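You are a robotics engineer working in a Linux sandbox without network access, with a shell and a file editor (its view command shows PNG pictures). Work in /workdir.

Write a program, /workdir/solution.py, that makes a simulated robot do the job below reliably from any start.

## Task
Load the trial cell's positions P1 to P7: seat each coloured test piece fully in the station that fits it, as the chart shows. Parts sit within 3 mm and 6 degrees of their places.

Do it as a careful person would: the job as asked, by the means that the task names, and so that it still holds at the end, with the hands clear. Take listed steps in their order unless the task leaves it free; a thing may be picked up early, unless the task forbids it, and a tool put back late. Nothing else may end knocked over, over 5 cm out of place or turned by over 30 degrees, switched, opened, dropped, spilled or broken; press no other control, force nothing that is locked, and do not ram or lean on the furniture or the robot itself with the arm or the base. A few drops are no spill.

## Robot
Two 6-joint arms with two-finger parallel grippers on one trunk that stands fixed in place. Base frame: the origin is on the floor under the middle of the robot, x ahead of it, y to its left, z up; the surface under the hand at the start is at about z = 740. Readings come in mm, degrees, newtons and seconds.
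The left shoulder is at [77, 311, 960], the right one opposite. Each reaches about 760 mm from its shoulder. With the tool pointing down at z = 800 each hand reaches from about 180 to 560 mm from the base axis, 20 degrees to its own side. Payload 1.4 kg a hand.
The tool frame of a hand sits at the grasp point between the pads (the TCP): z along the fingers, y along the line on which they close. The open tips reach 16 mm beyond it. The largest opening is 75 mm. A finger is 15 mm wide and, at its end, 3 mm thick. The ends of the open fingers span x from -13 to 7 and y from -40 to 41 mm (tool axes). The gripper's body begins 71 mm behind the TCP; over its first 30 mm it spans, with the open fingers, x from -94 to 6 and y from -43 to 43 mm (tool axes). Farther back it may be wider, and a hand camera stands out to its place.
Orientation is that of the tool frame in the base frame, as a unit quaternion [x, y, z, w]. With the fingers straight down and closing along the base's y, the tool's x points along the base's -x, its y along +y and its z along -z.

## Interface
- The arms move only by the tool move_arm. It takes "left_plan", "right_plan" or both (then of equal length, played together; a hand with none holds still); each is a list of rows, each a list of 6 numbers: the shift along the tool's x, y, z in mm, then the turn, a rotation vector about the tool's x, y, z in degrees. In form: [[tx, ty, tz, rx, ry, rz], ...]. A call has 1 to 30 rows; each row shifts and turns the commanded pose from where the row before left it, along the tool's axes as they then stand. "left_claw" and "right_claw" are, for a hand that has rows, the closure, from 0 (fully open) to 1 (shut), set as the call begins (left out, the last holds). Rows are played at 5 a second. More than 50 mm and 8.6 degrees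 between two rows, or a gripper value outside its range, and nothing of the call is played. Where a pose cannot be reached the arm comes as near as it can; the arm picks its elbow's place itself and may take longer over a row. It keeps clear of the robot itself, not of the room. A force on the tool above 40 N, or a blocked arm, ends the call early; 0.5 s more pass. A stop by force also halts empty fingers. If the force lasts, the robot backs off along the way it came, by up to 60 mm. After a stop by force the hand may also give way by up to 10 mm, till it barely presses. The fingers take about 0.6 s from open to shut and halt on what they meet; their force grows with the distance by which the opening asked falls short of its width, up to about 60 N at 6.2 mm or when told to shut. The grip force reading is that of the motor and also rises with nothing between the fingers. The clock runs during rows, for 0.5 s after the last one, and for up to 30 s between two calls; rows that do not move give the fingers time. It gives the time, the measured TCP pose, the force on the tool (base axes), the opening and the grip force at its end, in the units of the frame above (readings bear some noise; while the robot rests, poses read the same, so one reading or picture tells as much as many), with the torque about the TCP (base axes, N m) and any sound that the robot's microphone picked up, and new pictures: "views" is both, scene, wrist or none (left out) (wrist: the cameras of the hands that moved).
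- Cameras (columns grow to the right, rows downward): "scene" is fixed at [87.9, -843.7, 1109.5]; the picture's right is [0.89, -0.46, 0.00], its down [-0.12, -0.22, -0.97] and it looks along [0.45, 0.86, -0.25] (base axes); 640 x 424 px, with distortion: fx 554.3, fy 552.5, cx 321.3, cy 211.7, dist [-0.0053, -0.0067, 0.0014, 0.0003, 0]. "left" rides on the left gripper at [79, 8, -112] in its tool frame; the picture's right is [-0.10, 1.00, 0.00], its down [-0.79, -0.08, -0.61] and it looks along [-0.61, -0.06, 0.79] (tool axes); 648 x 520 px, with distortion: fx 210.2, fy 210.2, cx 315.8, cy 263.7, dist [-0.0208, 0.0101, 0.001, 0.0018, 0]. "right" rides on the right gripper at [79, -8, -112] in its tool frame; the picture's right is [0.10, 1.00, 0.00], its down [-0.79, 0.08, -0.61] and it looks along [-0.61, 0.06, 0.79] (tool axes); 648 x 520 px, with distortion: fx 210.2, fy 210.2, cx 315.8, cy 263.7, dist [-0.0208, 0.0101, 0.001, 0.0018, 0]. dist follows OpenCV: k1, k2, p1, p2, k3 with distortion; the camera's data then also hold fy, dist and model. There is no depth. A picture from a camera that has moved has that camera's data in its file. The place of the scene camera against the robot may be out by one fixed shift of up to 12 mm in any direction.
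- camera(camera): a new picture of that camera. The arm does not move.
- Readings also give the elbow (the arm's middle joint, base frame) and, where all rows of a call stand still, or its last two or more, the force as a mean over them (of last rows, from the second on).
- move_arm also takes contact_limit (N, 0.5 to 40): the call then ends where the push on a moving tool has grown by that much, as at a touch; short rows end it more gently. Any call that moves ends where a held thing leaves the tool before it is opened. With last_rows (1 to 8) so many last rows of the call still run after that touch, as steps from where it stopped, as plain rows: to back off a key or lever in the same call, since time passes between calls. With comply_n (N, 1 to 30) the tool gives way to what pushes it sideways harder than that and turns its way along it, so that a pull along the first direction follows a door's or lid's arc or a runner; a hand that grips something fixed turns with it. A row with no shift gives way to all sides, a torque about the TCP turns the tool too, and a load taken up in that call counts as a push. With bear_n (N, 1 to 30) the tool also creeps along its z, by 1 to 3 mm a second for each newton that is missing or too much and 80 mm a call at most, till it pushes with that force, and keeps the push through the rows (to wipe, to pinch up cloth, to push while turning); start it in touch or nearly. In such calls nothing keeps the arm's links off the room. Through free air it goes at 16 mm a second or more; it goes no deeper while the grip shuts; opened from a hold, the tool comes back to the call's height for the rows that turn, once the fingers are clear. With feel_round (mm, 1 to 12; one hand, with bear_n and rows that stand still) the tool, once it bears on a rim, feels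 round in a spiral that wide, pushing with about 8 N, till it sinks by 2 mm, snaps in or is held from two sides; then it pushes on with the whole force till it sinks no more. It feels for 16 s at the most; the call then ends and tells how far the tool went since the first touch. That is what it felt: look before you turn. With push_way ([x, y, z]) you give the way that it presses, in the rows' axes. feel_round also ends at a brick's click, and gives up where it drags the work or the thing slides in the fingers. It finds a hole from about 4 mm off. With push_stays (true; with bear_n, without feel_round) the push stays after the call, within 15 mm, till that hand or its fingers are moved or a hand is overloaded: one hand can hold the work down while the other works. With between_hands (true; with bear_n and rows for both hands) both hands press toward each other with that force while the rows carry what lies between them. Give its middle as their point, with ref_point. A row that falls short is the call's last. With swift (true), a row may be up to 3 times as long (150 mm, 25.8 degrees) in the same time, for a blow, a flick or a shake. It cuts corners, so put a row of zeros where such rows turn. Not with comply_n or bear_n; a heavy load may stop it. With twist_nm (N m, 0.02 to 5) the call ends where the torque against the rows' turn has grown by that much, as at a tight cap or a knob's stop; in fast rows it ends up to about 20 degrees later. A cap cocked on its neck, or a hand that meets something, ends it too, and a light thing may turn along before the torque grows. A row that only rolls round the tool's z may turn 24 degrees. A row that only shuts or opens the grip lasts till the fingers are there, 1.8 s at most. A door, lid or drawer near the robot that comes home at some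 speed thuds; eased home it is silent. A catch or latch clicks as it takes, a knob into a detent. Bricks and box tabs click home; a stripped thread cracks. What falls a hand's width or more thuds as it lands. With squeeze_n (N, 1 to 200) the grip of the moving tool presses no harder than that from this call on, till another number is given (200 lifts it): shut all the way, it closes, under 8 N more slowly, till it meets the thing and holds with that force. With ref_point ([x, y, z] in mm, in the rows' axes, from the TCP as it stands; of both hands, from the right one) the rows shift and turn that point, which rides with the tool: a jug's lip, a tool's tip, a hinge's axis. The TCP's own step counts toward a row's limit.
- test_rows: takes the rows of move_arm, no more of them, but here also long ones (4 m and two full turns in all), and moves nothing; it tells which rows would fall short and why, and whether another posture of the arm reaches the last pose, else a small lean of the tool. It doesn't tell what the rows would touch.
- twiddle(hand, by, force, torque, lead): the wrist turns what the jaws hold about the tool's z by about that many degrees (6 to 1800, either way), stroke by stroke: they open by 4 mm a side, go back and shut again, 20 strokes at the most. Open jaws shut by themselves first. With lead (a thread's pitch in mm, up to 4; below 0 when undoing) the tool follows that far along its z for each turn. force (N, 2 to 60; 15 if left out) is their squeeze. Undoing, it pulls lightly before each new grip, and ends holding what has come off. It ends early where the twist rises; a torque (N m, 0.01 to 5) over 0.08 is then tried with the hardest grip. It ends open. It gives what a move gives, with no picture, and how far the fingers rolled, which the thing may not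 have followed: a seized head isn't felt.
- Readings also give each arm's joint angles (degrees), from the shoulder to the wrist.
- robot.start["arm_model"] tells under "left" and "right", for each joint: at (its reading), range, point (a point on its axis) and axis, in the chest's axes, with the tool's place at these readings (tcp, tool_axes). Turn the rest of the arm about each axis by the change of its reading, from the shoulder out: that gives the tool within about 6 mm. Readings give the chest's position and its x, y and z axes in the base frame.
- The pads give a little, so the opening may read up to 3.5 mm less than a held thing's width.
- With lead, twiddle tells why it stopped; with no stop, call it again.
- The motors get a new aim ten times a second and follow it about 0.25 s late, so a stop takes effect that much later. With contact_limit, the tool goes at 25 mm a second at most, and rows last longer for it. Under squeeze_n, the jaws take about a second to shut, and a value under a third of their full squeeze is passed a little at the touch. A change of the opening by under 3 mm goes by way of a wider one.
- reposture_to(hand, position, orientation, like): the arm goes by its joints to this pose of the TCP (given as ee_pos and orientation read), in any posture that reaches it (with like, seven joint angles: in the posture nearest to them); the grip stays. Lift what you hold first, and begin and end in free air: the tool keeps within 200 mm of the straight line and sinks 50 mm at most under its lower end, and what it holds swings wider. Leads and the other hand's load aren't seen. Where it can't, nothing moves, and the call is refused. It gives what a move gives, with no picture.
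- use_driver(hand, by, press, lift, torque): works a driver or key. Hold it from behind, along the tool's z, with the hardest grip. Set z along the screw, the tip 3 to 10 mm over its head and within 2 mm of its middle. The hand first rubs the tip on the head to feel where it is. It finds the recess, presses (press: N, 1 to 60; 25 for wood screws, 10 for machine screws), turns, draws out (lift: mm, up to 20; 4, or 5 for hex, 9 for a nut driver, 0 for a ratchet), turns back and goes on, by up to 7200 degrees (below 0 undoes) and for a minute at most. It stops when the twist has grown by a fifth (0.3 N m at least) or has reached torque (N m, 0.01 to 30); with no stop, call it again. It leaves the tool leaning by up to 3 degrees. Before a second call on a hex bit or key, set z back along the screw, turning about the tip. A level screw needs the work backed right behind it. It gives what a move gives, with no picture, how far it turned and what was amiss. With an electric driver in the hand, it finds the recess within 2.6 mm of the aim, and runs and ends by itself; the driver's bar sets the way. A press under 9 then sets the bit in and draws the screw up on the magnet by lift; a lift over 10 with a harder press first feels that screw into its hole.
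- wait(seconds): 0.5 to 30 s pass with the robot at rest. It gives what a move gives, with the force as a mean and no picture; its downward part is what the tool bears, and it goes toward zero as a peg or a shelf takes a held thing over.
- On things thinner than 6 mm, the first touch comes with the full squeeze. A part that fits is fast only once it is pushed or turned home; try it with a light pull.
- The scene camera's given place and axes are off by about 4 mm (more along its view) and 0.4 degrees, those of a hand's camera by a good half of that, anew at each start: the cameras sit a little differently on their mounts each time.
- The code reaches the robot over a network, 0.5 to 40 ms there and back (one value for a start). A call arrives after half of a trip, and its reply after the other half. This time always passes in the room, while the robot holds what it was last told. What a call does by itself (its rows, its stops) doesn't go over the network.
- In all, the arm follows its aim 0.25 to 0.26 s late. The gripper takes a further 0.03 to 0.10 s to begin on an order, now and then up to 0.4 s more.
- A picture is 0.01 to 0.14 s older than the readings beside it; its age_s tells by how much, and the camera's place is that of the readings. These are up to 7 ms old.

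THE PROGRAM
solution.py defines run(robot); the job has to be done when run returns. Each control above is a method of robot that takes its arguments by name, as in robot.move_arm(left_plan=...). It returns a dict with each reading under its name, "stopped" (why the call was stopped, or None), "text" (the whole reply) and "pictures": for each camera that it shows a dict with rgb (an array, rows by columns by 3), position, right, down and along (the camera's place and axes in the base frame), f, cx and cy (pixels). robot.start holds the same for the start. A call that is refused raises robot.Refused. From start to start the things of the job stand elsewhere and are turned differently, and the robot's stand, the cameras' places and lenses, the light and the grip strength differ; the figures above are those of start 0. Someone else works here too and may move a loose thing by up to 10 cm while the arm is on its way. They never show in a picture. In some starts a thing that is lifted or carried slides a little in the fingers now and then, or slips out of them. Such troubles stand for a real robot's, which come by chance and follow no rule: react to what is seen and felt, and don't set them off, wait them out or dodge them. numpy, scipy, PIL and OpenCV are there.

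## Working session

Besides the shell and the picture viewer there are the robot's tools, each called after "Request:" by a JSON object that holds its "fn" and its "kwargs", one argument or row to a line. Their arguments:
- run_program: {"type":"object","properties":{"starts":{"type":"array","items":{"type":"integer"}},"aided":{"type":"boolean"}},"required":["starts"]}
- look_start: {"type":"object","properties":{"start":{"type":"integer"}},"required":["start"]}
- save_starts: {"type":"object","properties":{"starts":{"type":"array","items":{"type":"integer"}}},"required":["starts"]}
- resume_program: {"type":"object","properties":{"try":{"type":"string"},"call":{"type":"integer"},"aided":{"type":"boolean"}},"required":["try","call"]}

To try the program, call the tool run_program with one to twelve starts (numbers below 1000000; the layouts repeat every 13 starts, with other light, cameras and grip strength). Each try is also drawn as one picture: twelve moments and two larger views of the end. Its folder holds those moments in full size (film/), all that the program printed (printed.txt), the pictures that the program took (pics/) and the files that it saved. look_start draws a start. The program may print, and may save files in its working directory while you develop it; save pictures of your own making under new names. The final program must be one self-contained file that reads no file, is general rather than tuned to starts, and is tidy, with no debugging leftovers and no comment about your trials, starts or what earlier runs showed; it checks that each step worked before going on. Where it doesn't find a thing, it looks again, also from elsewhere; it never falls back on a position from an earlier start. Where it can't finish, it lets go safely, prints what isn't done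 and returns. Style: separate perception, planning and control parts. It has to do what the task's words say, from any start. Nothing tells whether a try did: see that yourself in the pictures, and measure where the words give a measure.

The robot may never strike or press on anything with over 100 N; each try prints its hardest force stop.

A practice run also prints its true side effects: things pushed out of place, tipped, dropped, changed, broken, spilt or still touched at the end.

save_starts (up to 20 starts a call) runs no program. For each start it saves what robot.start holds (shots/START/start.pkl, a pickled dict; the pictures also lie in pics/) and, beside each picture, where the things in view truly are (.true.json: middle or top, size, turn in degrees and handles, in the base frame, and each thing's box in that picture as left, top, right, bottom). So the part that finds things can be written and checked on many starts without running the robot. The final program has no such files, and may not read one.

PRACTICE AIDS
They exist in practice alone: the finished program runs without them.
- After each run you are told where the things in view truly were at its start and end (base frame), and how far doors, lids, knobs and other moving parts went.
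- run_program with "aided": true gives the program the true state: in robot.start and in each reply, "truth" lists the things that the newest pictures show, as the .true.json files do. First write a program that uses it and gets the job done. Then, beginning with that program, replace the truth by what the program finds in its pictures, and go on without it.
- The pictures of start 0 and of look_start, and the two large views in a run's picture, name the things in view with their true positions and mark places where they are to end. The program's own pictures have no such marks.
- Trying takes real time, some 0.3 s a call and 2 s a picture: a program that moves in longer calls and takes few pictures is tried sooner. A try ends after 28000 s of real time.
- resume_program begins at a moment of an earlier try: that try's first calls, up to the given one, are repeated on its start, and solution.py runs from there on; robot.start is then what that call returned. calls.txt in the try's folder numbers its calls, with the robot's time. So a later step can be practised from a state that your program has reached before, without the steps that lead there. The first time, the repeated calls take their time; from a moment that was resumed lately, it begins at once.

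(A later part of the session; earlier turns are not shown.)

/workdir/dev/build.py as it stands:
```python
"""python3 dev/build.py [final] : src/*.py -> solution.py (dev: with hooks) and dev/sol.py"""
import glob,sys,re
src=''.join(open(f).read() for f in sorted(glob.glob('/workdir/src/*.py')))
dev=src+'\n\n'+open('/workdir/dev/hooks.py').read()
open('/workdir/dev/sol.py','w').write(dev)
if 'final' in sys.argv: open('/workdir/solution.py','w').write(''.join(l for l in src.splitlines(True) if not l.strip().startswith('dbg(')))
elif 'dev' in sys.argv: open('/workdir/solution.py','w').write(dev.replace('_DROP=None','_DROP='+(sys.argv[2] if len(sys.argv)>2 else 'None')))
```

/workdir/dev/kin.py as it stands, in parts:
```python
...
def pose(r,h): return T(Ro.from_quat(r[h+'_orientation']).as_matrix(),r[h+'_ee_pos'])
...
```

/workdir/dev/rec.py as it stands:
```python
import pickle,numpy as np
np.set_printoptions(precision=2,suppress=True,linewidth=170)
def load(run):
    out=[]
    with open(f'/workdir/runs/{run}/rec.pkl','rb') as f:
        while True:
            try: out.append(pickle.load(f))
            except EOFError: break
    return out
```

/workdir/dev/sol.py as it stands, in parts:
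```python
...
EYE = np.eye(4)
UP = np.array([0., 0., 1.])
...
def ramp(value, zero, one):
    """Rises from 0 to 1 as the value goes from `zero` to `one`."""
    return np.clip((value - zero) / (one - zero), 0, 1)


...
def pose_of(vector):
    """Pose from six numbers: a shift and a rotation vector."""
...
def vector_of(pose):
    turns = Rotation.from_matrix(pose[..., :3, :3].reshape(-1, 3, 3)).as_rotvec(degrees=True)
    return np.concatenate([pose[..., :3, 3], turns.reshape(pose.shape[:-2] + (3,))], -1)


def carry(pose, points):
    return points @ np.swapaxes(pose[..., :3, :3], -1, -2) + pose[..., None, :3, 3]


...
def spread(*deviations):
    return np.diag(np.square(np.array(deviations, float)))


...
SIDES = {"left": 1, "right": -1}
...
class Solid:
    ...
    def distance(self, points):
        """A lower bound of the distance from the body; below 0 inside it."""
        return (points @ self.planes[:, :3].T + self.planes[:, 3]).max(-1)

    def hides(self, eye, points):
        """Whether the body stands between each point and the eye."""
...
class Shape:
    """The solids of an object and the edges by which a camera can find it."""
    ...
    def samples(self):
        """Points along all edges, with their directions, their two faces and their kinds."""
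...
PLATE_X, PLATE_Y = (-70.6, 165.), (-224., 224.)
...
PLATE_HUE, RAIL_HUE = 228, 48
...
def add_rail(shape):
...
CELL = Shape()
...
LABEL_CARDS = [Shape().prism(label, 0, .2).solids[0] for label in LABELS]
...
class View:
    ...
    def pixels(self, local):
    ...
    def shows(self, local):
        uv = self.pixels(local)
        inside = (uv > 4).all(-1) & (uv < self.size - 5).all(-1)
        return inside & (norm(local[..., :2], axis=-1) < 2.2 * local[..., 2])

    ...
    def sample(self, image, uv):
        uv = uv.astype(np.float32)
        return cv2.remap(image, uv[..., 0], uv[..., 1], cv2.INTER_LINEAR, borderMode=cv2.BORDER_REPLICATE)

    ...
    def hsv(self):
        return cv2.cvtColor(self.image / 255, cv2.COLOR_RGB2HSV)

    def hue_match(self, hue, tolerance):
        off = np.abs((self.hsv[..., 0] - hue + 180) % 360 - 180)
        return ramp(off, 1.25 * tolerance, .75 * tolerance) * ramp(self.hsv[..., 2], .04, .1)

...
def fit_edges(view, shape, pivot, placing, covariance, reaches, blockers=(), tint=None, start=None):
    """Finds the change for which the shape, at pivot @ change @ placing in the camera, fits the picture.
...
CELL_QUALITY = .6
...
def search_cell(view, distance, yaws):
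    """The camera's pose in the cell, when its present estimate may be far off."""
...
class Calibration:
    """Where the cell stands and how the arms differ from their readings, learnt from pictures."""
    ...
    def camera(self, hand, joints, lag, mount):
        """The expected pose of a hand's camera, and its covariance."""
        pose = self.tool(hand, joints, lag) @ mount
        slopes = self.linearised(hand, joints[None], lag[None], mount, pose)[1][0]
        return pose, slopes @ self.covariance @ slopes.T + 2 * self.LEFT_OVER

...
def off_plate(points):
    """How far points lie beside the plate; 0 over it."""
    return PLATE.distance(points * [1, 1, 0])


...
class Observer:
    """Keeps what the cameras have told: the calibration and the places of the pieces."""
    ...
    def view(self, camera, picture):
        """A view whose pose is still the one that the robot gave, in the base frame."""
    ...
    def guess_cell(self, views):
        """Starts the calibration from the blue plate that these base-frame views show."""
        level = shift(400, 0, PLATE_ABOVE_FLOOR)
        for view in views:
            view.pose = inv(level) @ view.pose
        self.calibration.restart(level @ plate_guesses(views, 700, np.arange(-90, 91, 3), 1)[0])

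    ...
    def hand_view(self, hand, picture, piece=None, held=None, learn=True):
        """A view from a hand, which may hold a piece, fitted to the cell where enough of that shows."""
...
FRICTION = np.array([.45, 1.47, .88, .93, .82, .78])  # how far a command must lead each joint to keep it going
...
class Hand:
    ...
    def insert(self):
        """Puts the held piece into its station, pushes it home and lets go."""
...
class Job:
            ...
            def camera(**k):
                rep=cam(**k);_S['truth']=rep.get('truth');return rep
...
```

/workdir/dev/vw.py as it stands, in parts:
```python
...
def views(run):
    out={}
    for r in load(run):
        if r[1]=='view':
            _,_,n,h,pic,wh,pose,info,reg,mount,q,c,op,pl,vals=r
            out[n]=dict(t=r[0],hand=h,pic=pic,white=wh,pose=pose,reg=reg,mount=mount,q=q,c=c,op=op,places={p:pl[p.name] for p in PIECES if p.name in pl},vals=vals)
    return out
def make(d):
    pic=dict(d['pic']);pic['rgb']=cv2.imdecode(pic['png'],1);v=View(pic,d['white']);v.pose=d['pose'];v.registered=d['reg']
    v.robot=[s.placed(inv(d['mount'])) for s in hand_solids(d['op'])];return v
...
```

```bash
cd /workdir && cat > dev/replay.py <<'EOF'
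"""replays the recorded views of a run through the current Observer.hand_view"""
import sys,types,time; sys.path.insert(0,'/workdir/dev')
from vw import *
def observer(V):
    ob=Observer.__new__(Observer);ob.places={};ob.sightings={};ob.hints={};ob.calibration=Calibration();ob.scene_pose=None
    ob.arms={h:types.SimpleNamespace(hand=h) for h in SIDES};ob.whites={};ob.mounts={}
    for n in (1,2): setarm(ob,V[n])
    ob.guess_cell([ob.view(V[n]['hand'],pic(V[n])) for n in (1,2)]);return ob
def pic(d):
    p=dict(d['pic']);p['rgb']=cv2.imdecode(p['png'],1);return p
def setarm(ob,d):
    h=d['hand'];a=ob.arms[h];a.joints=d['q'];a.lag=np.clip(d['q']-d['c'],-2*FRICTION,2*FRICTION);a.opening=d['op'];ob.whites[h]=d['white'];ob.mounts[h]=d['mount']
if __name__=='__main__':
    V=views(sys.argv[1]);ob=observer(V)
    last={}
    def hook(kind,*a):
        if kind=='view': last['fit']=a[3];last['exp']=a[4]
    sol.dbg=hook
    for n in range(1,int(sys.argv[2])+1):
        d=V[n];setarm(ob,d);h=d['hand'];a=ob.arms[h]
        e,cov=ob.calibration.camera(h,a.joints,a.lag,ob.mounts[h]);t=time.time()
        v=ob.hand_view(h,pic(d));f=last['fit']
        print(n,h[0],f'q{f.quality:.2f} n{f.count}',vector_of(inv(e)@v.pose).round(1),'sd',np.sqrt(np.diag(cov)).round(1),v.registered,f'{time.time()-t:.1f}s')
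        if not v.registered:
            q,p=search_cell(v,120,np.arange(-15,16,3));print('    search',round(q,2),vector_of(inv(e)@p).round(1))
    c=ob.calibration;print(c.values[:6],c.values[6:15],c.values[21:30])
EOF
python3 dev/build.py; OPENBLAS_NUM_THREADS=1 python3 dev/replay.py 023_start34 9; for r in 021 022 023; do grep -c UNREG runs/${r}_start*/log.txt; done
```

```text
1 l q0.84 n1682 [68.8  9.7 -1.4  2.5 -3.5 -0.6] sd [40.8 35.1 29.2  3.9  4.1  4.7] True 1.2s
2 r q0.85 n1314 [  1.5 -20.8  -8.8  -2.1  -1.3  -1.2] sd [14.  26.5 23.7  3.6  3.8  3.9] True 0.2s
3 l q0.87 n2222 [ 2.3  1.8 -3.4 -0.1  0.1 -0. ] sd [11.6  4.7  5.7  0.8  0.7  0.8] True 0.1s
4 l q0.88 n2387 [ 0.9 -1.5  0.   0.2  0.1  0.1] sd [1.8 2.2 2.  0.5 0.3 0.4] True 0.1s
5 l q0.84 n1734 [-0.4 -0.8 -1.9 -0.   0.1  0. ] sd [1.3 1.4 1.3 0.3 0.3 0.3] True 0.1s
6 r q0.34 n2247 [ 0.  0. -0.  0. -0.  0.] sd [10.5  3.6  2.8  0.6  0.5  0.6] False 0.2s
    search 0.82 [ 18.4  -1.4 -10.7  -0.5   0.6   1.1]
7 r q0.48 n2258 [-0. -0.  0.  0. -0.  0.] sd [5.2 6.5 5.7 0.5 0.4 0.5] False 0.2s
    search 0.87 [  1.5  -9.7 -13.1  -0.1   0.5   0.7]
8 r q0.81 n2264 [ 9.6 -0.9 -0.6 -0.2  0.6  0.7] sd [5.1 2.9 3.1 0.5 0.5 0.6] True 0.2s
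9 l q0.87 n1150 [ 1.1  0.1 -0.1 -0.1  0.2 -0.1] sd [1.2 1.3 1.4 0.3 0.3 0.3] True 0.1s
[558.7 -30.5 748.6  -0.1   0.5   2.6] [-3.   0.1  0.7  3.  -1.5  1.   0.3  0.4  0.5] [ 2.1  0.8 -1.6 -1.9 -0.2 -0.7  0.4  0.3  0.8]
runs/021_start10/log.txt:10
runs/021_start12/log.txt:4
runs/021_start5/log.txt:11
runs/021_start6/log.txt:2
runs/022_start10/log.txt:8
runs/022_start12/log.txt:13
runs/022_start5/log.txt:7
runs/022_start6/log.txt:13
runs/023_start33/log.txt:2
runs/023_start34/log.txt:41
runs/023_start35/log.txt:5
runs/023_start36/log.txt:9
runs/023_start37/log.txt:5
runs/023_start38/log.txt:5
runs/023_start39/log.txt:3
runs/023_start40/log.txt:1
```

```bash
cd /workdir && for r in 021 022 023; do grep UNREG runs/${r}_start*/log.txt | grep -v 023_start34 | awk '{n=substr($6,2)+0; if (n>60) print}' ; done; grep -B3 -h "line_up" runs/02[123]_start*/log.txt | grep " v[0-9]" | awk '{print substr($4,2), substr($5,2)}' | sort -n | head -20;  grep -B3 -h "line_up" runs/02[123]_start*/log.txt | grep " v[0-9]" | awk '{print substr($5,2), substr($4,2)}' | sort -n | head -20
```

```text
runs/021_start10/log.txt: 450.9 v53 l q0.82 n66 [-0.4 -1.2  0.1  0.1 -0.2 -0.1] UNREG
runs/021_start5/log.txt:  15.0 v3 l q0.28 n2173 [-12.5  -4.4   1.7  -1.1   3.2   2.1] UNREG
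runs/021_start5/log.txt:  22.4 v4 l q0.47 n2316 [ 6.5  8.3  5.5 -0.4 -0.5  1.2] UNREG
runs/021_start5/log.txt:  83.0 v11 l q0.63 n363 [-0.9  3.6  3.   0.6  0.3  0.7] UNREG
runs/021_start5/log.txt: 748.0 v88 r q0.63 n321 [ 1.5 -0.3  0.4  0.   0.2  0.3] UNREG
runs/021_start5/log.txt: 883.6 v102 r q0.52 n416 [ 0.2  0.2 -0.3 -0.1 -0.1  0.1] UNREG
runs/021_start5/log.txt: 969.8 v113 r q0.52 n372 [ 1.3  0.   1.1 -0.1  0.1  0.1] UNREG
runs/021_start6/log.txt:   0.0 v1 l q0.51 n1637 [ -3.6  37.7 -47.    4.5   1.6   1.6] UNREG
runs/022_start5/log.txt:  14.9 v3 l q0.28 n2179 [-12.8  -4.4   2.1  -1.1   3.3   2. ] UNREG
runs/022_start5/log.txt:  22.4 v4 l q0.47 n2317 [ 6.6  7.2  5.5 -0.6 -0.5  1. ] UNREG
runs/022_start5/log.txt: 100.0 v14 l q0.68 n433 [-0.6  4.2  2.3  0.4  0.3  0.6] UNREG
runs/022_start6/log.txt:   0.0 v1 l q0.51 n1637 [ -3.6  37.7 -47.    4.5   1.6   1.6] UNREG
runs/022_start6/log.txt: 416.8 v57 r q0.59 n1041 [ 0.  -0.4  2.3 -0.2  0.  -0.1] UNREG
runs/023_start33/log.txt: 363.2 v50 l q0.58 n1114 [ 2.  -0.5  0.3  0.1 -0.4  0.1] UNREG
runs/023_start33/log.txt: 522.1 v72 l q0.57 n415 [-0.7  2.4  0.8  0.4  0.1  0.4] UNREG
runs/023_start35/log.txt:  42.6 v6 r q0.35 n2248 [ 1.4 -1.5  3.   0.  -1.4 -2. ] UNREG
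runs/023_start37/log.txt:  15.0 v3 l q0.20 n2307 [-6.3 11.1  5.3  2.3  1.2  2.1] UNREG
runs/023_start38/log.txt: 451.8 v62 l q0.56 n849 [ 2.1 -0.3 -1.7 -0.  -0.2  0.1] UNREG
runs/023_start39/log.txt:   0.0 v1 l q0.31 n1679 [-46.5   5.1  -7.4   1.1   2.9  -1.3] UNREG
runs/023_start39/log.txt:  17.6 v3 l q0.25 n2305 [ 4.1 32.3 24.9  9.1  0.1 -1. ] UNREG
runs/023_start39/log.txt:  26.2 v4 l q0.24 n2284 [ 2.1 44.1  4.7  6.3  1.   3.5] UNREG
runs/023_start40/log.txt:  41.4 v6 r q0.25 n2226 [-0.4  7.1  4.4  2.3  0.2  1.9] UNREG
0.00 0
0.00 0
0.16 602
0.17 600
0.17 624
0.17 653
0.17 659
0.17 681
0.18 630
0.18 667
0.19 627
0.19 650
0.20 642
0.20 663
0.20 667
0.21 606
0.21 609
0.21 618
0.21 621
0.21 641
0 0.00
0 0.00
28 1.00
81 1.00
84 1.00
87 1.00
108 0.97
113 0.96
116 0.97
117 0.96
135 0.98
137 0.99
271 0.78
277 0.75
385 0.86
452 0.88
597 0.87
600 0.17
602 0.16
606 0.21
```

```bash
cd /workdir && OPENBLAS_NUM_THREADS=1 python3 dev/replay.py 023_start39 9; OPENBLAS_NUM_THREADS=1 python3 dev/replay.py 022_start6 9; OPENBLAS_NUM_THREADS=1 python3 dev/vw.py 023_start39 1 2 3 4
```

```text
1 l q0.27 n1884 [ 0.  0.  0. -0. -0. -0.] sd [40.9 35.4 29.5  3.8  4.2  4.7] False 2.1s
    search 0.38 [-256.9  -52.1  -83.    -2.    16.9  -13. ]
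2 r q0.91 n841 [-38.8   1.7  -8.5   2.7   4.4  -9.2] sd [38.6 27.3 24.7  4.2  4.   4.6] True 0.2s
3 l q0.27 n2213 [ 0.  0.  0. -0.  0.  0.] sd [20.1 22.  20.8  4.4  4.2  2.7] False 2.4s
    search 0.3 [-36.6 -23.2 -38.   -6.8   6.6  -1.9]
4 l q0.66 n2431 [ 19.7 -14.  -28.4  -0.4   1.3  -7.1] sd [17.4 18.3 20.4  3.5  3.9  4.1] True 2.2s
5 l q0.79 n2237 [ 1.9 -1.1 -2.9 -0.2  0.2  0. ] sd [3.4 5.  6.  0.7 0.5 0.7] True 0.1s
6 r q0.75 n2236 [ 5.1  3.7 -2.1 -0.5 -0.4  0.5] sd [3.5 4.1 2.9 0.7 0.5 0.6] True 0.1s
7 r q0.85 n2274 [-0.4  0.  -1.4 -0.1 -0.   0.1] sd [1.3 2.  1.7 0.4 0.3 0.4] True 0.1s
8 r q0.82 n2003 [ 2.6 -0.9  1.3 -0.2  0.4  0.7] sd [2.1 2.  1.7 0.3 0.3 0.3] True 0.1s
9 l q0.82 n1631 [ 0.1  0.9 -0.1 -0.2  0.3 -0.1] sd [1.3 2.1 2.1 0.4 0.3 0.3] True 0.1s
[555.9 -27.9 746.1  -0.3   0.8  -2.9] [ 1.4 -0.8  0.5 -3.8 -3.5  1.1  0.6  0.3  0.4] [-2.6 -0.1  1.3  2.5  1.  -0.4  0.2  0.2  0.5]
1 l q0.81 n1763 [ 10.9 -11.9 -11.9  -1.1   0.2   0.3] sd [40.9 35.9 30.   3.8  4.2  4.7] True 1.4s
2 r q0.82 n1398 [  4.1 -39.7 -28.4  -1.8   0.1   1.8] sd [13.6 26.9 23.9  3.7  3.7  3.9] True 0.3s
3 l q0.36 n2282 [-0. -0. -0.  0. -0.  0.] sd [11.   4.7  5.8  0.7  0.6  0.8] False 0.2s
    search 0.86 [-13.6  -0.2  -8.5  -0.4   0.1  -0.3]
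4 l q0.87 n2174 [ -2.6  -7.3 -11.   -0.9   0.3  -0. ] sd [6.3 7.1 6.9 0.5 0.5 0.5] True 0.2s
5 l q0.81 n2137 [ 0.5 -1.8 -1.1 -0.2  0.2  0. ] sd [1.7 2.1 1.8 0.4 0.3 0.5] True 0.1s
6 r q0.84 n2259 [-2.5  1.8 -6.2 -0.3 -0.2  0.1] sd [10.3  4.1  2.6  0.7  0.5  0.6] True 0.1s
7 r q0.86 n2300 [-1.6 -0.9 -1.2 -0.1  0.  -0.1] sd [1.5 2.1 2.  0.4 0.3 0.4] True 0.1s
8 r q0.80 n2095 [-0.8 -0.2 -0.3 -0.1 -0.1  0.1] sd [1.4 1.4 1.4 0.3 0.3 0.3] True 0.1s
9 l q0.85 n738 [-1.   0.5 -0.5 -0.3  0.1 -0.2] sd [1.3 1.8 1.5 0.4 0.3 0.3] True 0.1s
[559.7  -5.4 743.8   0.1   1.2  -0.7] [ 0.5  1.4 -1.5 -0.3  0.2  2.8  0.1  0.3  0.9] [-1.1  0.1  0.8 -1.  -1.8 -2.   0.2  0.4  0.5]
```

View /workdir/v/g.png

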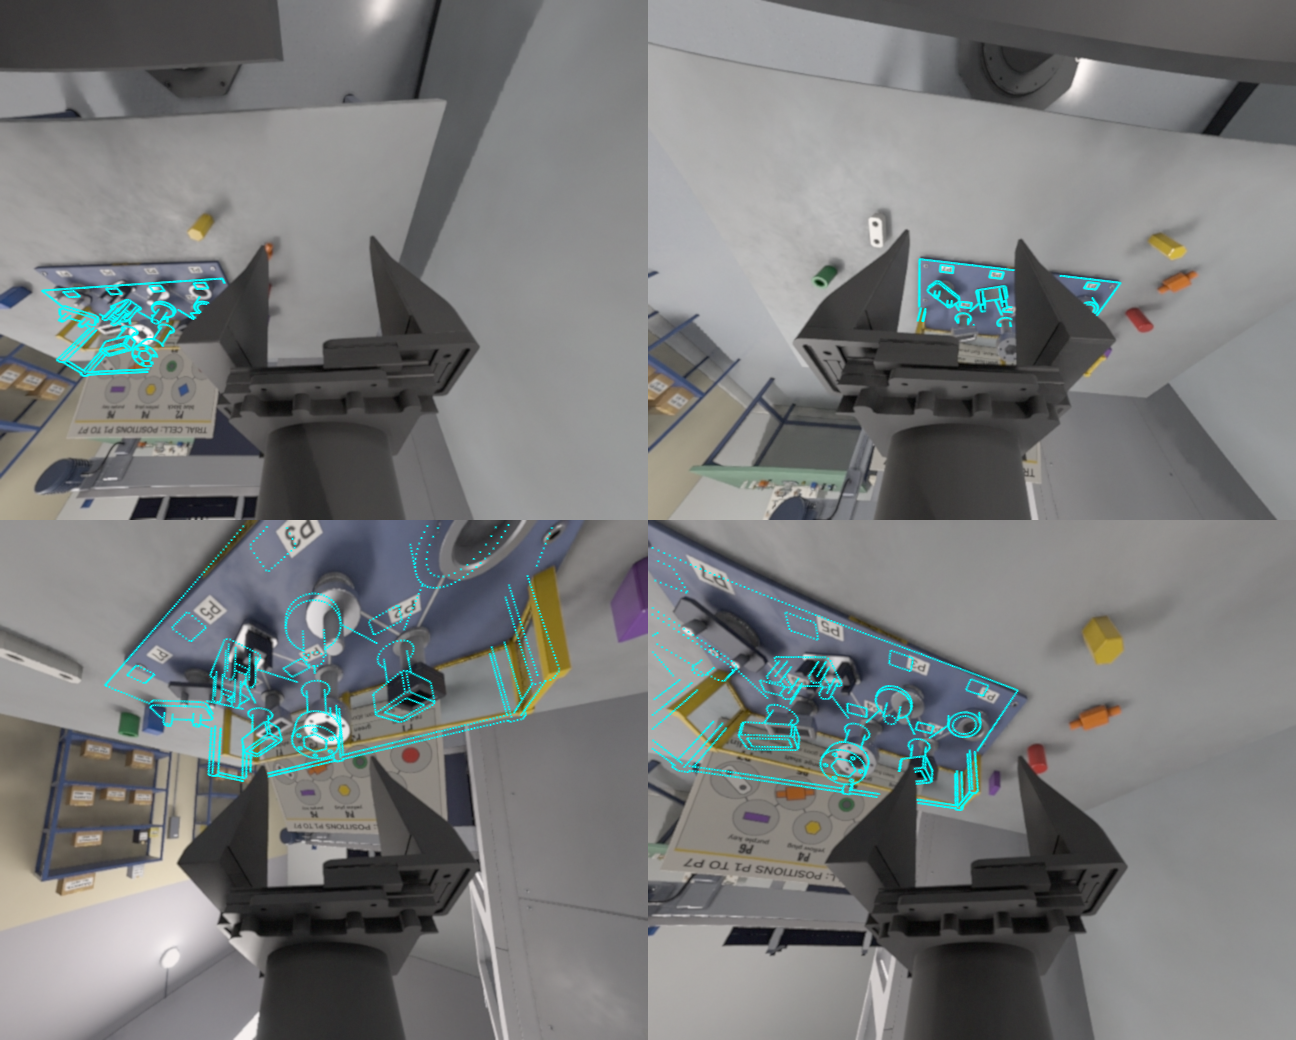

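```bash
cd /workdir && cat > dev/a40.py <<'EOF'
import sys,time,glob; sys.path.insert(0,'/workdir/dev')
from vw import *
cv2.setNumThreads(1)
def refined(poses, misfit, sizes, random):
    for size in sizes:
        changes = random.normal(0, 1, (20, 1, 6)) * size * np.sign(np.arange(20))[:, None, None]
        trials = poses @ pose_of(changes)
        poses = trials[misfit(trials).argmin(0), np.arange(len(poses))]
    return poses[np.argsort(misfit(poses))]

def colour_misfit(view):
    x, y = np.meshgrid(np.arange(PLATE_X[0]-27, PLATE_X[1], 18), np.arange(-252, 253, 18.))
    floor = np.c_[x.ravel(), y.ravel(), np.zeros(x.size)]
    for solid in CELL.solids:
        floor = floor[~solid.hides(view.pose[:3, 3], floor + UP)]
    floor=floor[np.min([c.distance(floor) for c in LABEL_CARDS],0)>3]
    labels = np.array([card.middle for card in LABEL_CARDS[::2]])
    rail = add_rail(Shape(spacing=40)).samples[0][::3]
    blue = view.hue_match(PLATE_HUE, 30) * ramp(view.hsv[..., 1], .14, .26)
    yellow = view.hue_match(RAIL_HUE, 15) * ramp(view.hsv[..., 1], .3, .5)
    bm = cv2.blur(((blue - .5) * ~view.robot_mask).astype(np.float32),(3,3)); ym=cv2.blur(yellow.astype(np.float32),(5,5))
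    pts=np.vstack([floor,labels]); w=np.r_[np.where(off_plate(floor)>0,1,-1),np.full(4,5)]
    def misfit(cells):
        out=0
        for p,ww,im in ((pts,w,bm),(rail,-2*np.ones(len(rail)),ym)):
            local=carry(cells.reshape(-1,4,4),p)
            out=out+((view.sample(im,view.pixels(local))*view.shows(local))@ww).reshape(cells.shape[:-2])
        return out
    return misfit

def search2(view):
    random=np.random.default_rng(0);misfit=colour_misfit(view);sz=np.array([40,40,30,4,4,5.])
    cells=inv(view.pose)@pose_of(random.normal(0,1,(1000,6))*sz)
    cells=refined(cells[np.argsort(misfit(cells))[:10]],misfit,np.geomspace(.4,.06,14)[:,None]*sz,random)
    fits=[]
    for c in cells:
        fit=fit_edges(view,CELL,c,EYE,spread(30,30,20,4,4,4),(12,9,6,4,3,2,2))
        fits.append((fit.quality*(fit.count>150),inv(c@fit.change)))
        if fits[-1][0]>CELL_QUALITY+.1: break
    return max(fits,key=lambda f:f[0])+(len(fits),)
if __name__=='__main__':
    rng=np.random.default_rng(1);res=[]
    for run in sorted(glob.glob('/workdir/runs/023_*'))+sorted(glob.glob('/workdir/runs/022_*')):
        run=run.split('/')[-1];V=views(run)
        for n in list(range(1,9))+[20,40]:
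            d=V[n]
            if not d['reg']: continue
            v=make(d);true=v.pose
            v.pose=pose_of(rng.normal(0,1,6)*[20,20,15,0,0,2])@true@pose_of(rng.normal(0,1,6)*[8,8,8,3.5,3.5,3.5]);e0=v.pose
            r=[]
            for f in ((lambda v:search_cell(v,120,np.arange(-15,16,3))) if 'old' in sys.argv else search2,):
                t=time.time();o=f(v);e=vector_of(inv(true)@o[1]);ok=norm(e[:3])<8 and norm(e[3:])<1.5
                r+=[ok,o[0],time.time()-t]
                if not ok or o[0]<.65: print(run,n,round(o[0],2),e.round(1),'from',vector_of(inv(true)@e0).round(0),o[2:])
            res.append(r)
    print(np.mean(res,0),len(res))
EOF
export OPENBLAS_NUM_THREADS=1; (python3 dev/a40.py old > /tmp/o1.txt &) ; python3 dev/a40.py; sleep 20; cat /tmp/o1.txt
```

```text
023_start33 40 0.22 [44.8 83.5 74.5  5.6 -8.2  6.3] from [-1. -2. 22.  2. -2.  2.] (10,)
023_start35 1 0.5 [-108.5   10.8    5.    -0.    -0.2   -0. ] from [-50.  11.  25.   7.  -4.   1.] (10,)
023_start35 40 0.62 [-5.1  4.4  0.5  0.6  1.  -0.8] from [-12. -18. -15.   2.   8.  -2.] (10,)
023_start36 1 0.39 [-73.   18.4   4.4   1.7  -2.4  -0.2] from [ 11. -10.   4.   3.  -1.   5.] (10,)
023_start36 40 0.26 [ 0.7 34.2 77.5 -1.7 -0.7 -2.2] from [-27.  -4.  50.  -3.   3.   1.] (10,)
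023_start37 20 0.65 [12.8 12.4 -8.5  1.5 -2.4 -0.8] from [  7. -31.   4.  -5.  -3.  -1.] (10,)
023_start38 40 0.25 [-13.6  21.   -6.4   1.5   0.3  -0.3] from [  6.  -1. -26.  -2.   3.  -3.] (10,)
023_start40 20 0.61 [  2.  -13.9  -1.4  -2.6  -0.6   2.5] from [-17.  -9.  40.   1.   3.   0.] (10,)
022_start10 20 0.23 [ 54.5  65.2 -89.1   2.8   3.4   2.3] from [ 6.  8. 31. -3. -4. -5.] (10,)
022_start10 40 0.63 [ 5.2  0.4  0.5  0.1 -0.9 -0.6] from [-7. 10. 14.  2.  2.  3.] (10,)
022_start12 40 0.43 [-101.2   99.1 -146.3   13.3   -3.7   -1.2] from [-33.  -9. -10.   7.   3.   2.] (10,)
022_start5 20 0.32 [ 26.2 -53.8  62.6 -15.4  -5.4   0.1] from [-14.  13.  15.  -2.  -1.   1.] (10,)
022_start5 40 0.22 [ 43.9 -91.3 -49.4  -0.1 -13.2   2.3] from [ 21. -46. -46.   3.  -5.   4.] (10,)
022_start6 40 0.28 [-115.8  -76.6  -19.9   -5.9    4.    -1.1] from [-8. -3.  7.  4.  1. -0.] (10,)
[0.9 0.8 0.4] 106
```

```bash
sleep 45; cat /tmp/o1.txt
```

```text
023_start33 3 0.2 [-60.9  -0.7  98.6   1.9  -4.9   6.2] from [-48. -11. -21.   7.   3.   2.] ()
023_start33 8 0.28 [ 97.4 -27.9  40.2  -7.2  -2.9  -3.2] from [ 9.  8. 27. -1.  4. -8.] ()
023_start33 20 0.27 [ 37.6 -25.1  32.7  -6.   -7.8  -1.9] from [ -1. -12.  24.   1.  -1.  -6.] ()
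023_start33 40 0.29 [ -2.3  17.3 110.4   0.6   0.1   0.5] from [-1. -2. 22.  2. -2.  2.] ()
023_start34 4 0.25 [-28.8 -26.2  36.9  -1.4   5.4   3.1] from [  4. -37.   6.   2.   7.   1.] ()
023_start35 1 0.29 [-194.3  -38.3  -49.4    3.6    9.3  -10.6] from [-50.  11.  25.   7.  -4.   1.] ()
023_start35 2 0.38 [ 67.8 -50.5  63.8  -6.8   0.5  -0.1] from [  6. -31.   2.  -2.  -1.  -4.] ()
023_start35 8 0.32 [21.5 90.5 60.1 16.6 -1.3 -1.4] from [-13. -11. -41.  11.  -4.  -1.] ()
023_start35 40 0.24 [59.9 -6.8 26.5  2.9  7.7  3. ] from [-12. -18. -15.   2.   8.  -2.] ()
023_start36 1 0.35 [-245.5   -7.1  -67.9    0.3   15.2   -3.4] from [ 11. -10.   4.   3.  -1.   5.] ()
023_start36 4 0.23 [ 20.7 -67.6  51.3  -8.3  -3.   -4.8] from [ 12. -24.  35.   2.   1.  -3.] ()
023_start36 5 0.6 [ 4.3 -8.5 -0.6 -1.1 -0.5 -0.6] from [  5. -16. -14.  -4.   3.  -2.] ()
023_start36 6 0.2 [ 52.  -13.6  58.4  -2.7  -4.9  -2.8] from [ 10. -11.  30.   2.  10.  -7.] ()
023_start36 8 0.58 [12.8 -0.2  3.4 -0.3 -0.7 -0.5] from [ 21.  -8. -21.  -1.  -2.  -5.] ()
023_start36 40 0.33 [-25.5  26.6  86.3  -0.1   4.8   0. ] from [-27.  -4.  50.  -3.   3.   1.] ()
023_start37 20 0.76 [  9.9 -10.4   5.3  -0.2  -1.1   1.4] from [  7. -31.   4.  -5.  -3.  -1.] ()
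023_start38 1 0.45 [-90.3 -54.3 -46.   -2.3   7.3  -4. ] from [-13.  26.  15.  -3.   1.   4.] ()
023_start38 3 0.22 [ 22.  -16.   29.3  -2.   -6.5   0.3] from [ 15. -27.  -3.   4.  -2.  -3.] ()
023_start38 5 0.27 [140.4 -35.3   0.3   4.3  -6.4  -7.7] from [18. 18. 16.  3. -3. -5.] ()
023_start38 6 0.21 [128.4 -14.8  28.1  -2.  -15.7  -6. ] from [ 12. -13. -49.   3.  -4.  -9.] ()
023_start38 7 0.23 [ 35.3 -44.   66.   -3.6  -7.   -3.3] from [ -4. -58.  -3.   5.  -1.  -4.] ()
023_start38 8 0.59 [ 23.5  -9.5 -22.7  -3.3  -3.1  -4.4] from [ -7.  30. -14.  -2.  11.  -7.] ()
023_start38 20 0.32 [ 75.3 -23.8  70.6  -1.7  -0.7  -1.9] from [-22.   6.  -2.   3.   0.  -2.] ()
023_start38 40 0.38 [ 37.7   3.5 -19.2   1.2  -7.9   0.3] from [  6.  -1. -26.  -2.   3.  -3.] ()
023_start39 2 0.38 [ 23.  -25.6 -20.6  -3.2  -1.5   1.5] from [-13.   8. -18.  -5.  -5.  -7.] ()
023_start39 5 0.35 [  0.1 -57.2 -17.   -9.1   0.4  -0.9] from [ 16. -10. -25.  -2.   3.  -7.] ()
023_start39 20 0.28 [24.4 -2.  80.1  0.9  0.1 -0.3] from [-48. -50. -10.   1.  -3.  -2.] ()
023_start39 40 0.27 [ -7.1 -13.9   7.4  -1.9   2.3   2.2] from [ 55. -16. -20.   1.   1.   2.] ()
023_start40 1 0.4 [-21.3 -90.  -40.6  -2.2   3.    9.3] from [47. 12. 29.  3.  3.  1.] ()
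023_start40 2 0.79 [-8.7  7.1 50.5 -0.5  3.  -0.8] from [ 11. -32.   7.  -2.  -3.  -2.] ()
023_start40 4 0.37 [-40.4  19.4   9.9   2.8   4.7   4. ] from [-24.  -5. -11.   3.  -0.   6.] ()
023_start40 5 0.31 [ -26.3  -20.5 -183.6   -4.1    3.   -12.3] from [-20.   7.  10.  -8.  -4.  -7.] ()
023_start40 7 0.62 [ 2.5  0.9  1.5  0.3 -0.4  0.1] from [ 16.  -8. -19.   6.  -6.   0.] ()
023_start40 20 0.32 [ 75.7  -7.2 100.5   1.5   8.4  -2.1] from [-17.  -9.  40.   1.   3.   0.] ()
023_start40 40 0.24 [-18.1  -1.   18.4   1.9   5.7   2.3] from [  3. -16.  -7.  -1.   0.   3.] ()
022_start10 2 0.33 [-72.4 -51.3 -11.1  -6.8   1.4  -0.5] from [ 21. -15.   0.  -8.   0.   0.] ()
022_start10 3 0.37 [-21.4 -17.3  -1.2  -2.8   3.4   0.7] from [ 36. -11.  31.   0.   1.   1.] ()
022_start10 5 0.38 [-18.7  58.   12.5   8.3   2.2   2.8] from [-3. 13. 10.  6.  4.  3.] ()
022_start10 6 0.21 [ 64.   -3.2 -39.7  -5.8  -9.1   0.8] from [65. 12.  8. -8.  2. -3.] ()
022_start10 20 0.4 [ 8.8 -5.  -4.1 -2.7 -2.4 -1.6] from [ 6.  8. 31. -3. -4. -5.] ()
022_start10 40 0.28 [ -1.9  10.5 -38.9  -0.6   0.    0.6] from [-7. 10. 14.  2.  2.  3.] ()
022_start12 1 0.42 [ 29.7 -18.7  71.7  -3.4  -6.   -0.7] from [12.  2. 36.  7. -4.  4.] ()
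022_start12 5 0.41 [ 114.5  -98.2 -106.7   -8.9   -0.2    1.4] from [-45. -21. -54.  -4.   7.  -5.] ()
022_start12 6 0.28 [ 29.6 -32.3   9.2  -5.4  -1.8  -5. ] from [ 17. -25.   2.  -1.  -3.  -3.] ()
022_start12 8 0.5 [ 40.  -10.  -49.2  -5.1  -5.5  -7.8] from [-18.   7.   2.  -8.  -3.  -9.] ()
022_start12 40 0.54 [ 16.7  38.1 110.3   1.1  -1.6   0.9] from [-33.  -9. -10.   7.   3.   2.] ()
022_start5 5 0.52 [-17.3 -15.3  11.8  -1.8   0.7  -0.2] from [ 16. -28.   8.   0.   2.  -0.] ()
022_start5 20 0.27 [-27.2   6.3 -26.2  -4.5   2.1   1. ] from [-14.  13.  15.  -2.  -1.   1.] ()
022_start5 40 0.15 [126.8  -2.4 -15.1   2.2 -10.2 -11.8] from [ 21. -46. -46.   3.  -5.   4.] ()
022_start6 2 0.35 [-107.1  -39.8   82.9   -5.9   10.9   -1.3] from [30. 12. -1. -2.  3.  4.] ()
022_start6 4 0.31 [-41.8  21.5 -35.3   2.5   6.3   1.4] from [  5. -12. -23.  -6.  -1.   3.] ()
022_start6 5 0.27 [ 49.3  17.8 -14.9  -1.6   0.4   0.9] from [-24.  -2.  -2.  -2.  -1.  -2.] ()
022_start6 6 0.32 [-18.2 -22.9   9.4  -2.9   3.3   2. ] from [-25. -13.  17.   3.   5.   4.] ()
022_start6 20 0.25 [-35.9  -6.4  42.4  -5.2   4.3   0.6] from [-26. -18. -34.   3.   8.   4.] ()
022_start6 40 0.39 [138.5  50.5 228.8   5.7 -12.1   3.4] from [-8. -3.  7.  4.  1. -0.] ()
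[0.5 0.6 0.9] 106
```

```bash
cd /workdir && ls runs/ | grep -E "^0(19|2)" | grep -v 023_start34 | while read r; do grep -B3 -h "line_up" runs/$r/log.txt | grep " v[0-9]" | awk -v r=$r '{print substr($4,2), substr($5,2), r, $2, $NF}'; done | sort -n | head -14; grep -n "search_cell\|plate_guesses\|scene_pose" src/*.py
```

```text
0.00 0 020_start41 v69 UNREG
0.00 0 022_start6 v157 UNREG
0.00 0 022_start6 v158 UNREG
0.70 1224 021_start6 v34 ]
0.71 1263 020_start45 v26 0.2]
0.71 1275 022_start6 v39 ]
0.71 934 020_start36 v73 ]
0.72 1414 023_start39 v65 0.1]
0.72 923 023_start36 v74 0.1]
0.72 946 020_start36 v72 ]
0.73 1212 022_start6 v40 0.1]
0.73 1222 020_start45 v27 0.1]
0.73 1401 020_start38 v20 ]
0.73 1409 020_start38 v21 ]
src/30_vision.py:220:def plate_guesses(views, distance, yaws, count):
src/30_vision.py:242:def search_cell(view, distance, yaws):
src/30_vision.py:245:    for guess in plate_guesses([view], distance, yaws, 3):
src/35_observer.py:46:        self.scene_pose = None
src/35_observer.py:67:        self.calibration.restart(level @ plate_guesses(views, 700, np.arange(-90, 91, 3), 1)[0])
src/35_observer.py:72:        if self.scene_pose is None:
src/35_observer.py:73:            quality, pose = search_cell(view, 40, np.arange(-4, 5, 2))
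src/35_observer.py:74:            self.scene_pose = pose if quality > CELL_QUALITY else None
src/35_observer.py:75:        if self.scene_pose is not None:
src/35_observer.py:76:            view.pose, view.registered = self.scene_pose, True
src/35_observer.py:89:            quality, pose = search_cell(view, 120, np.arange(-15, 16, 3))grep: runs/019_start9/log.txt: No such file or directory
```

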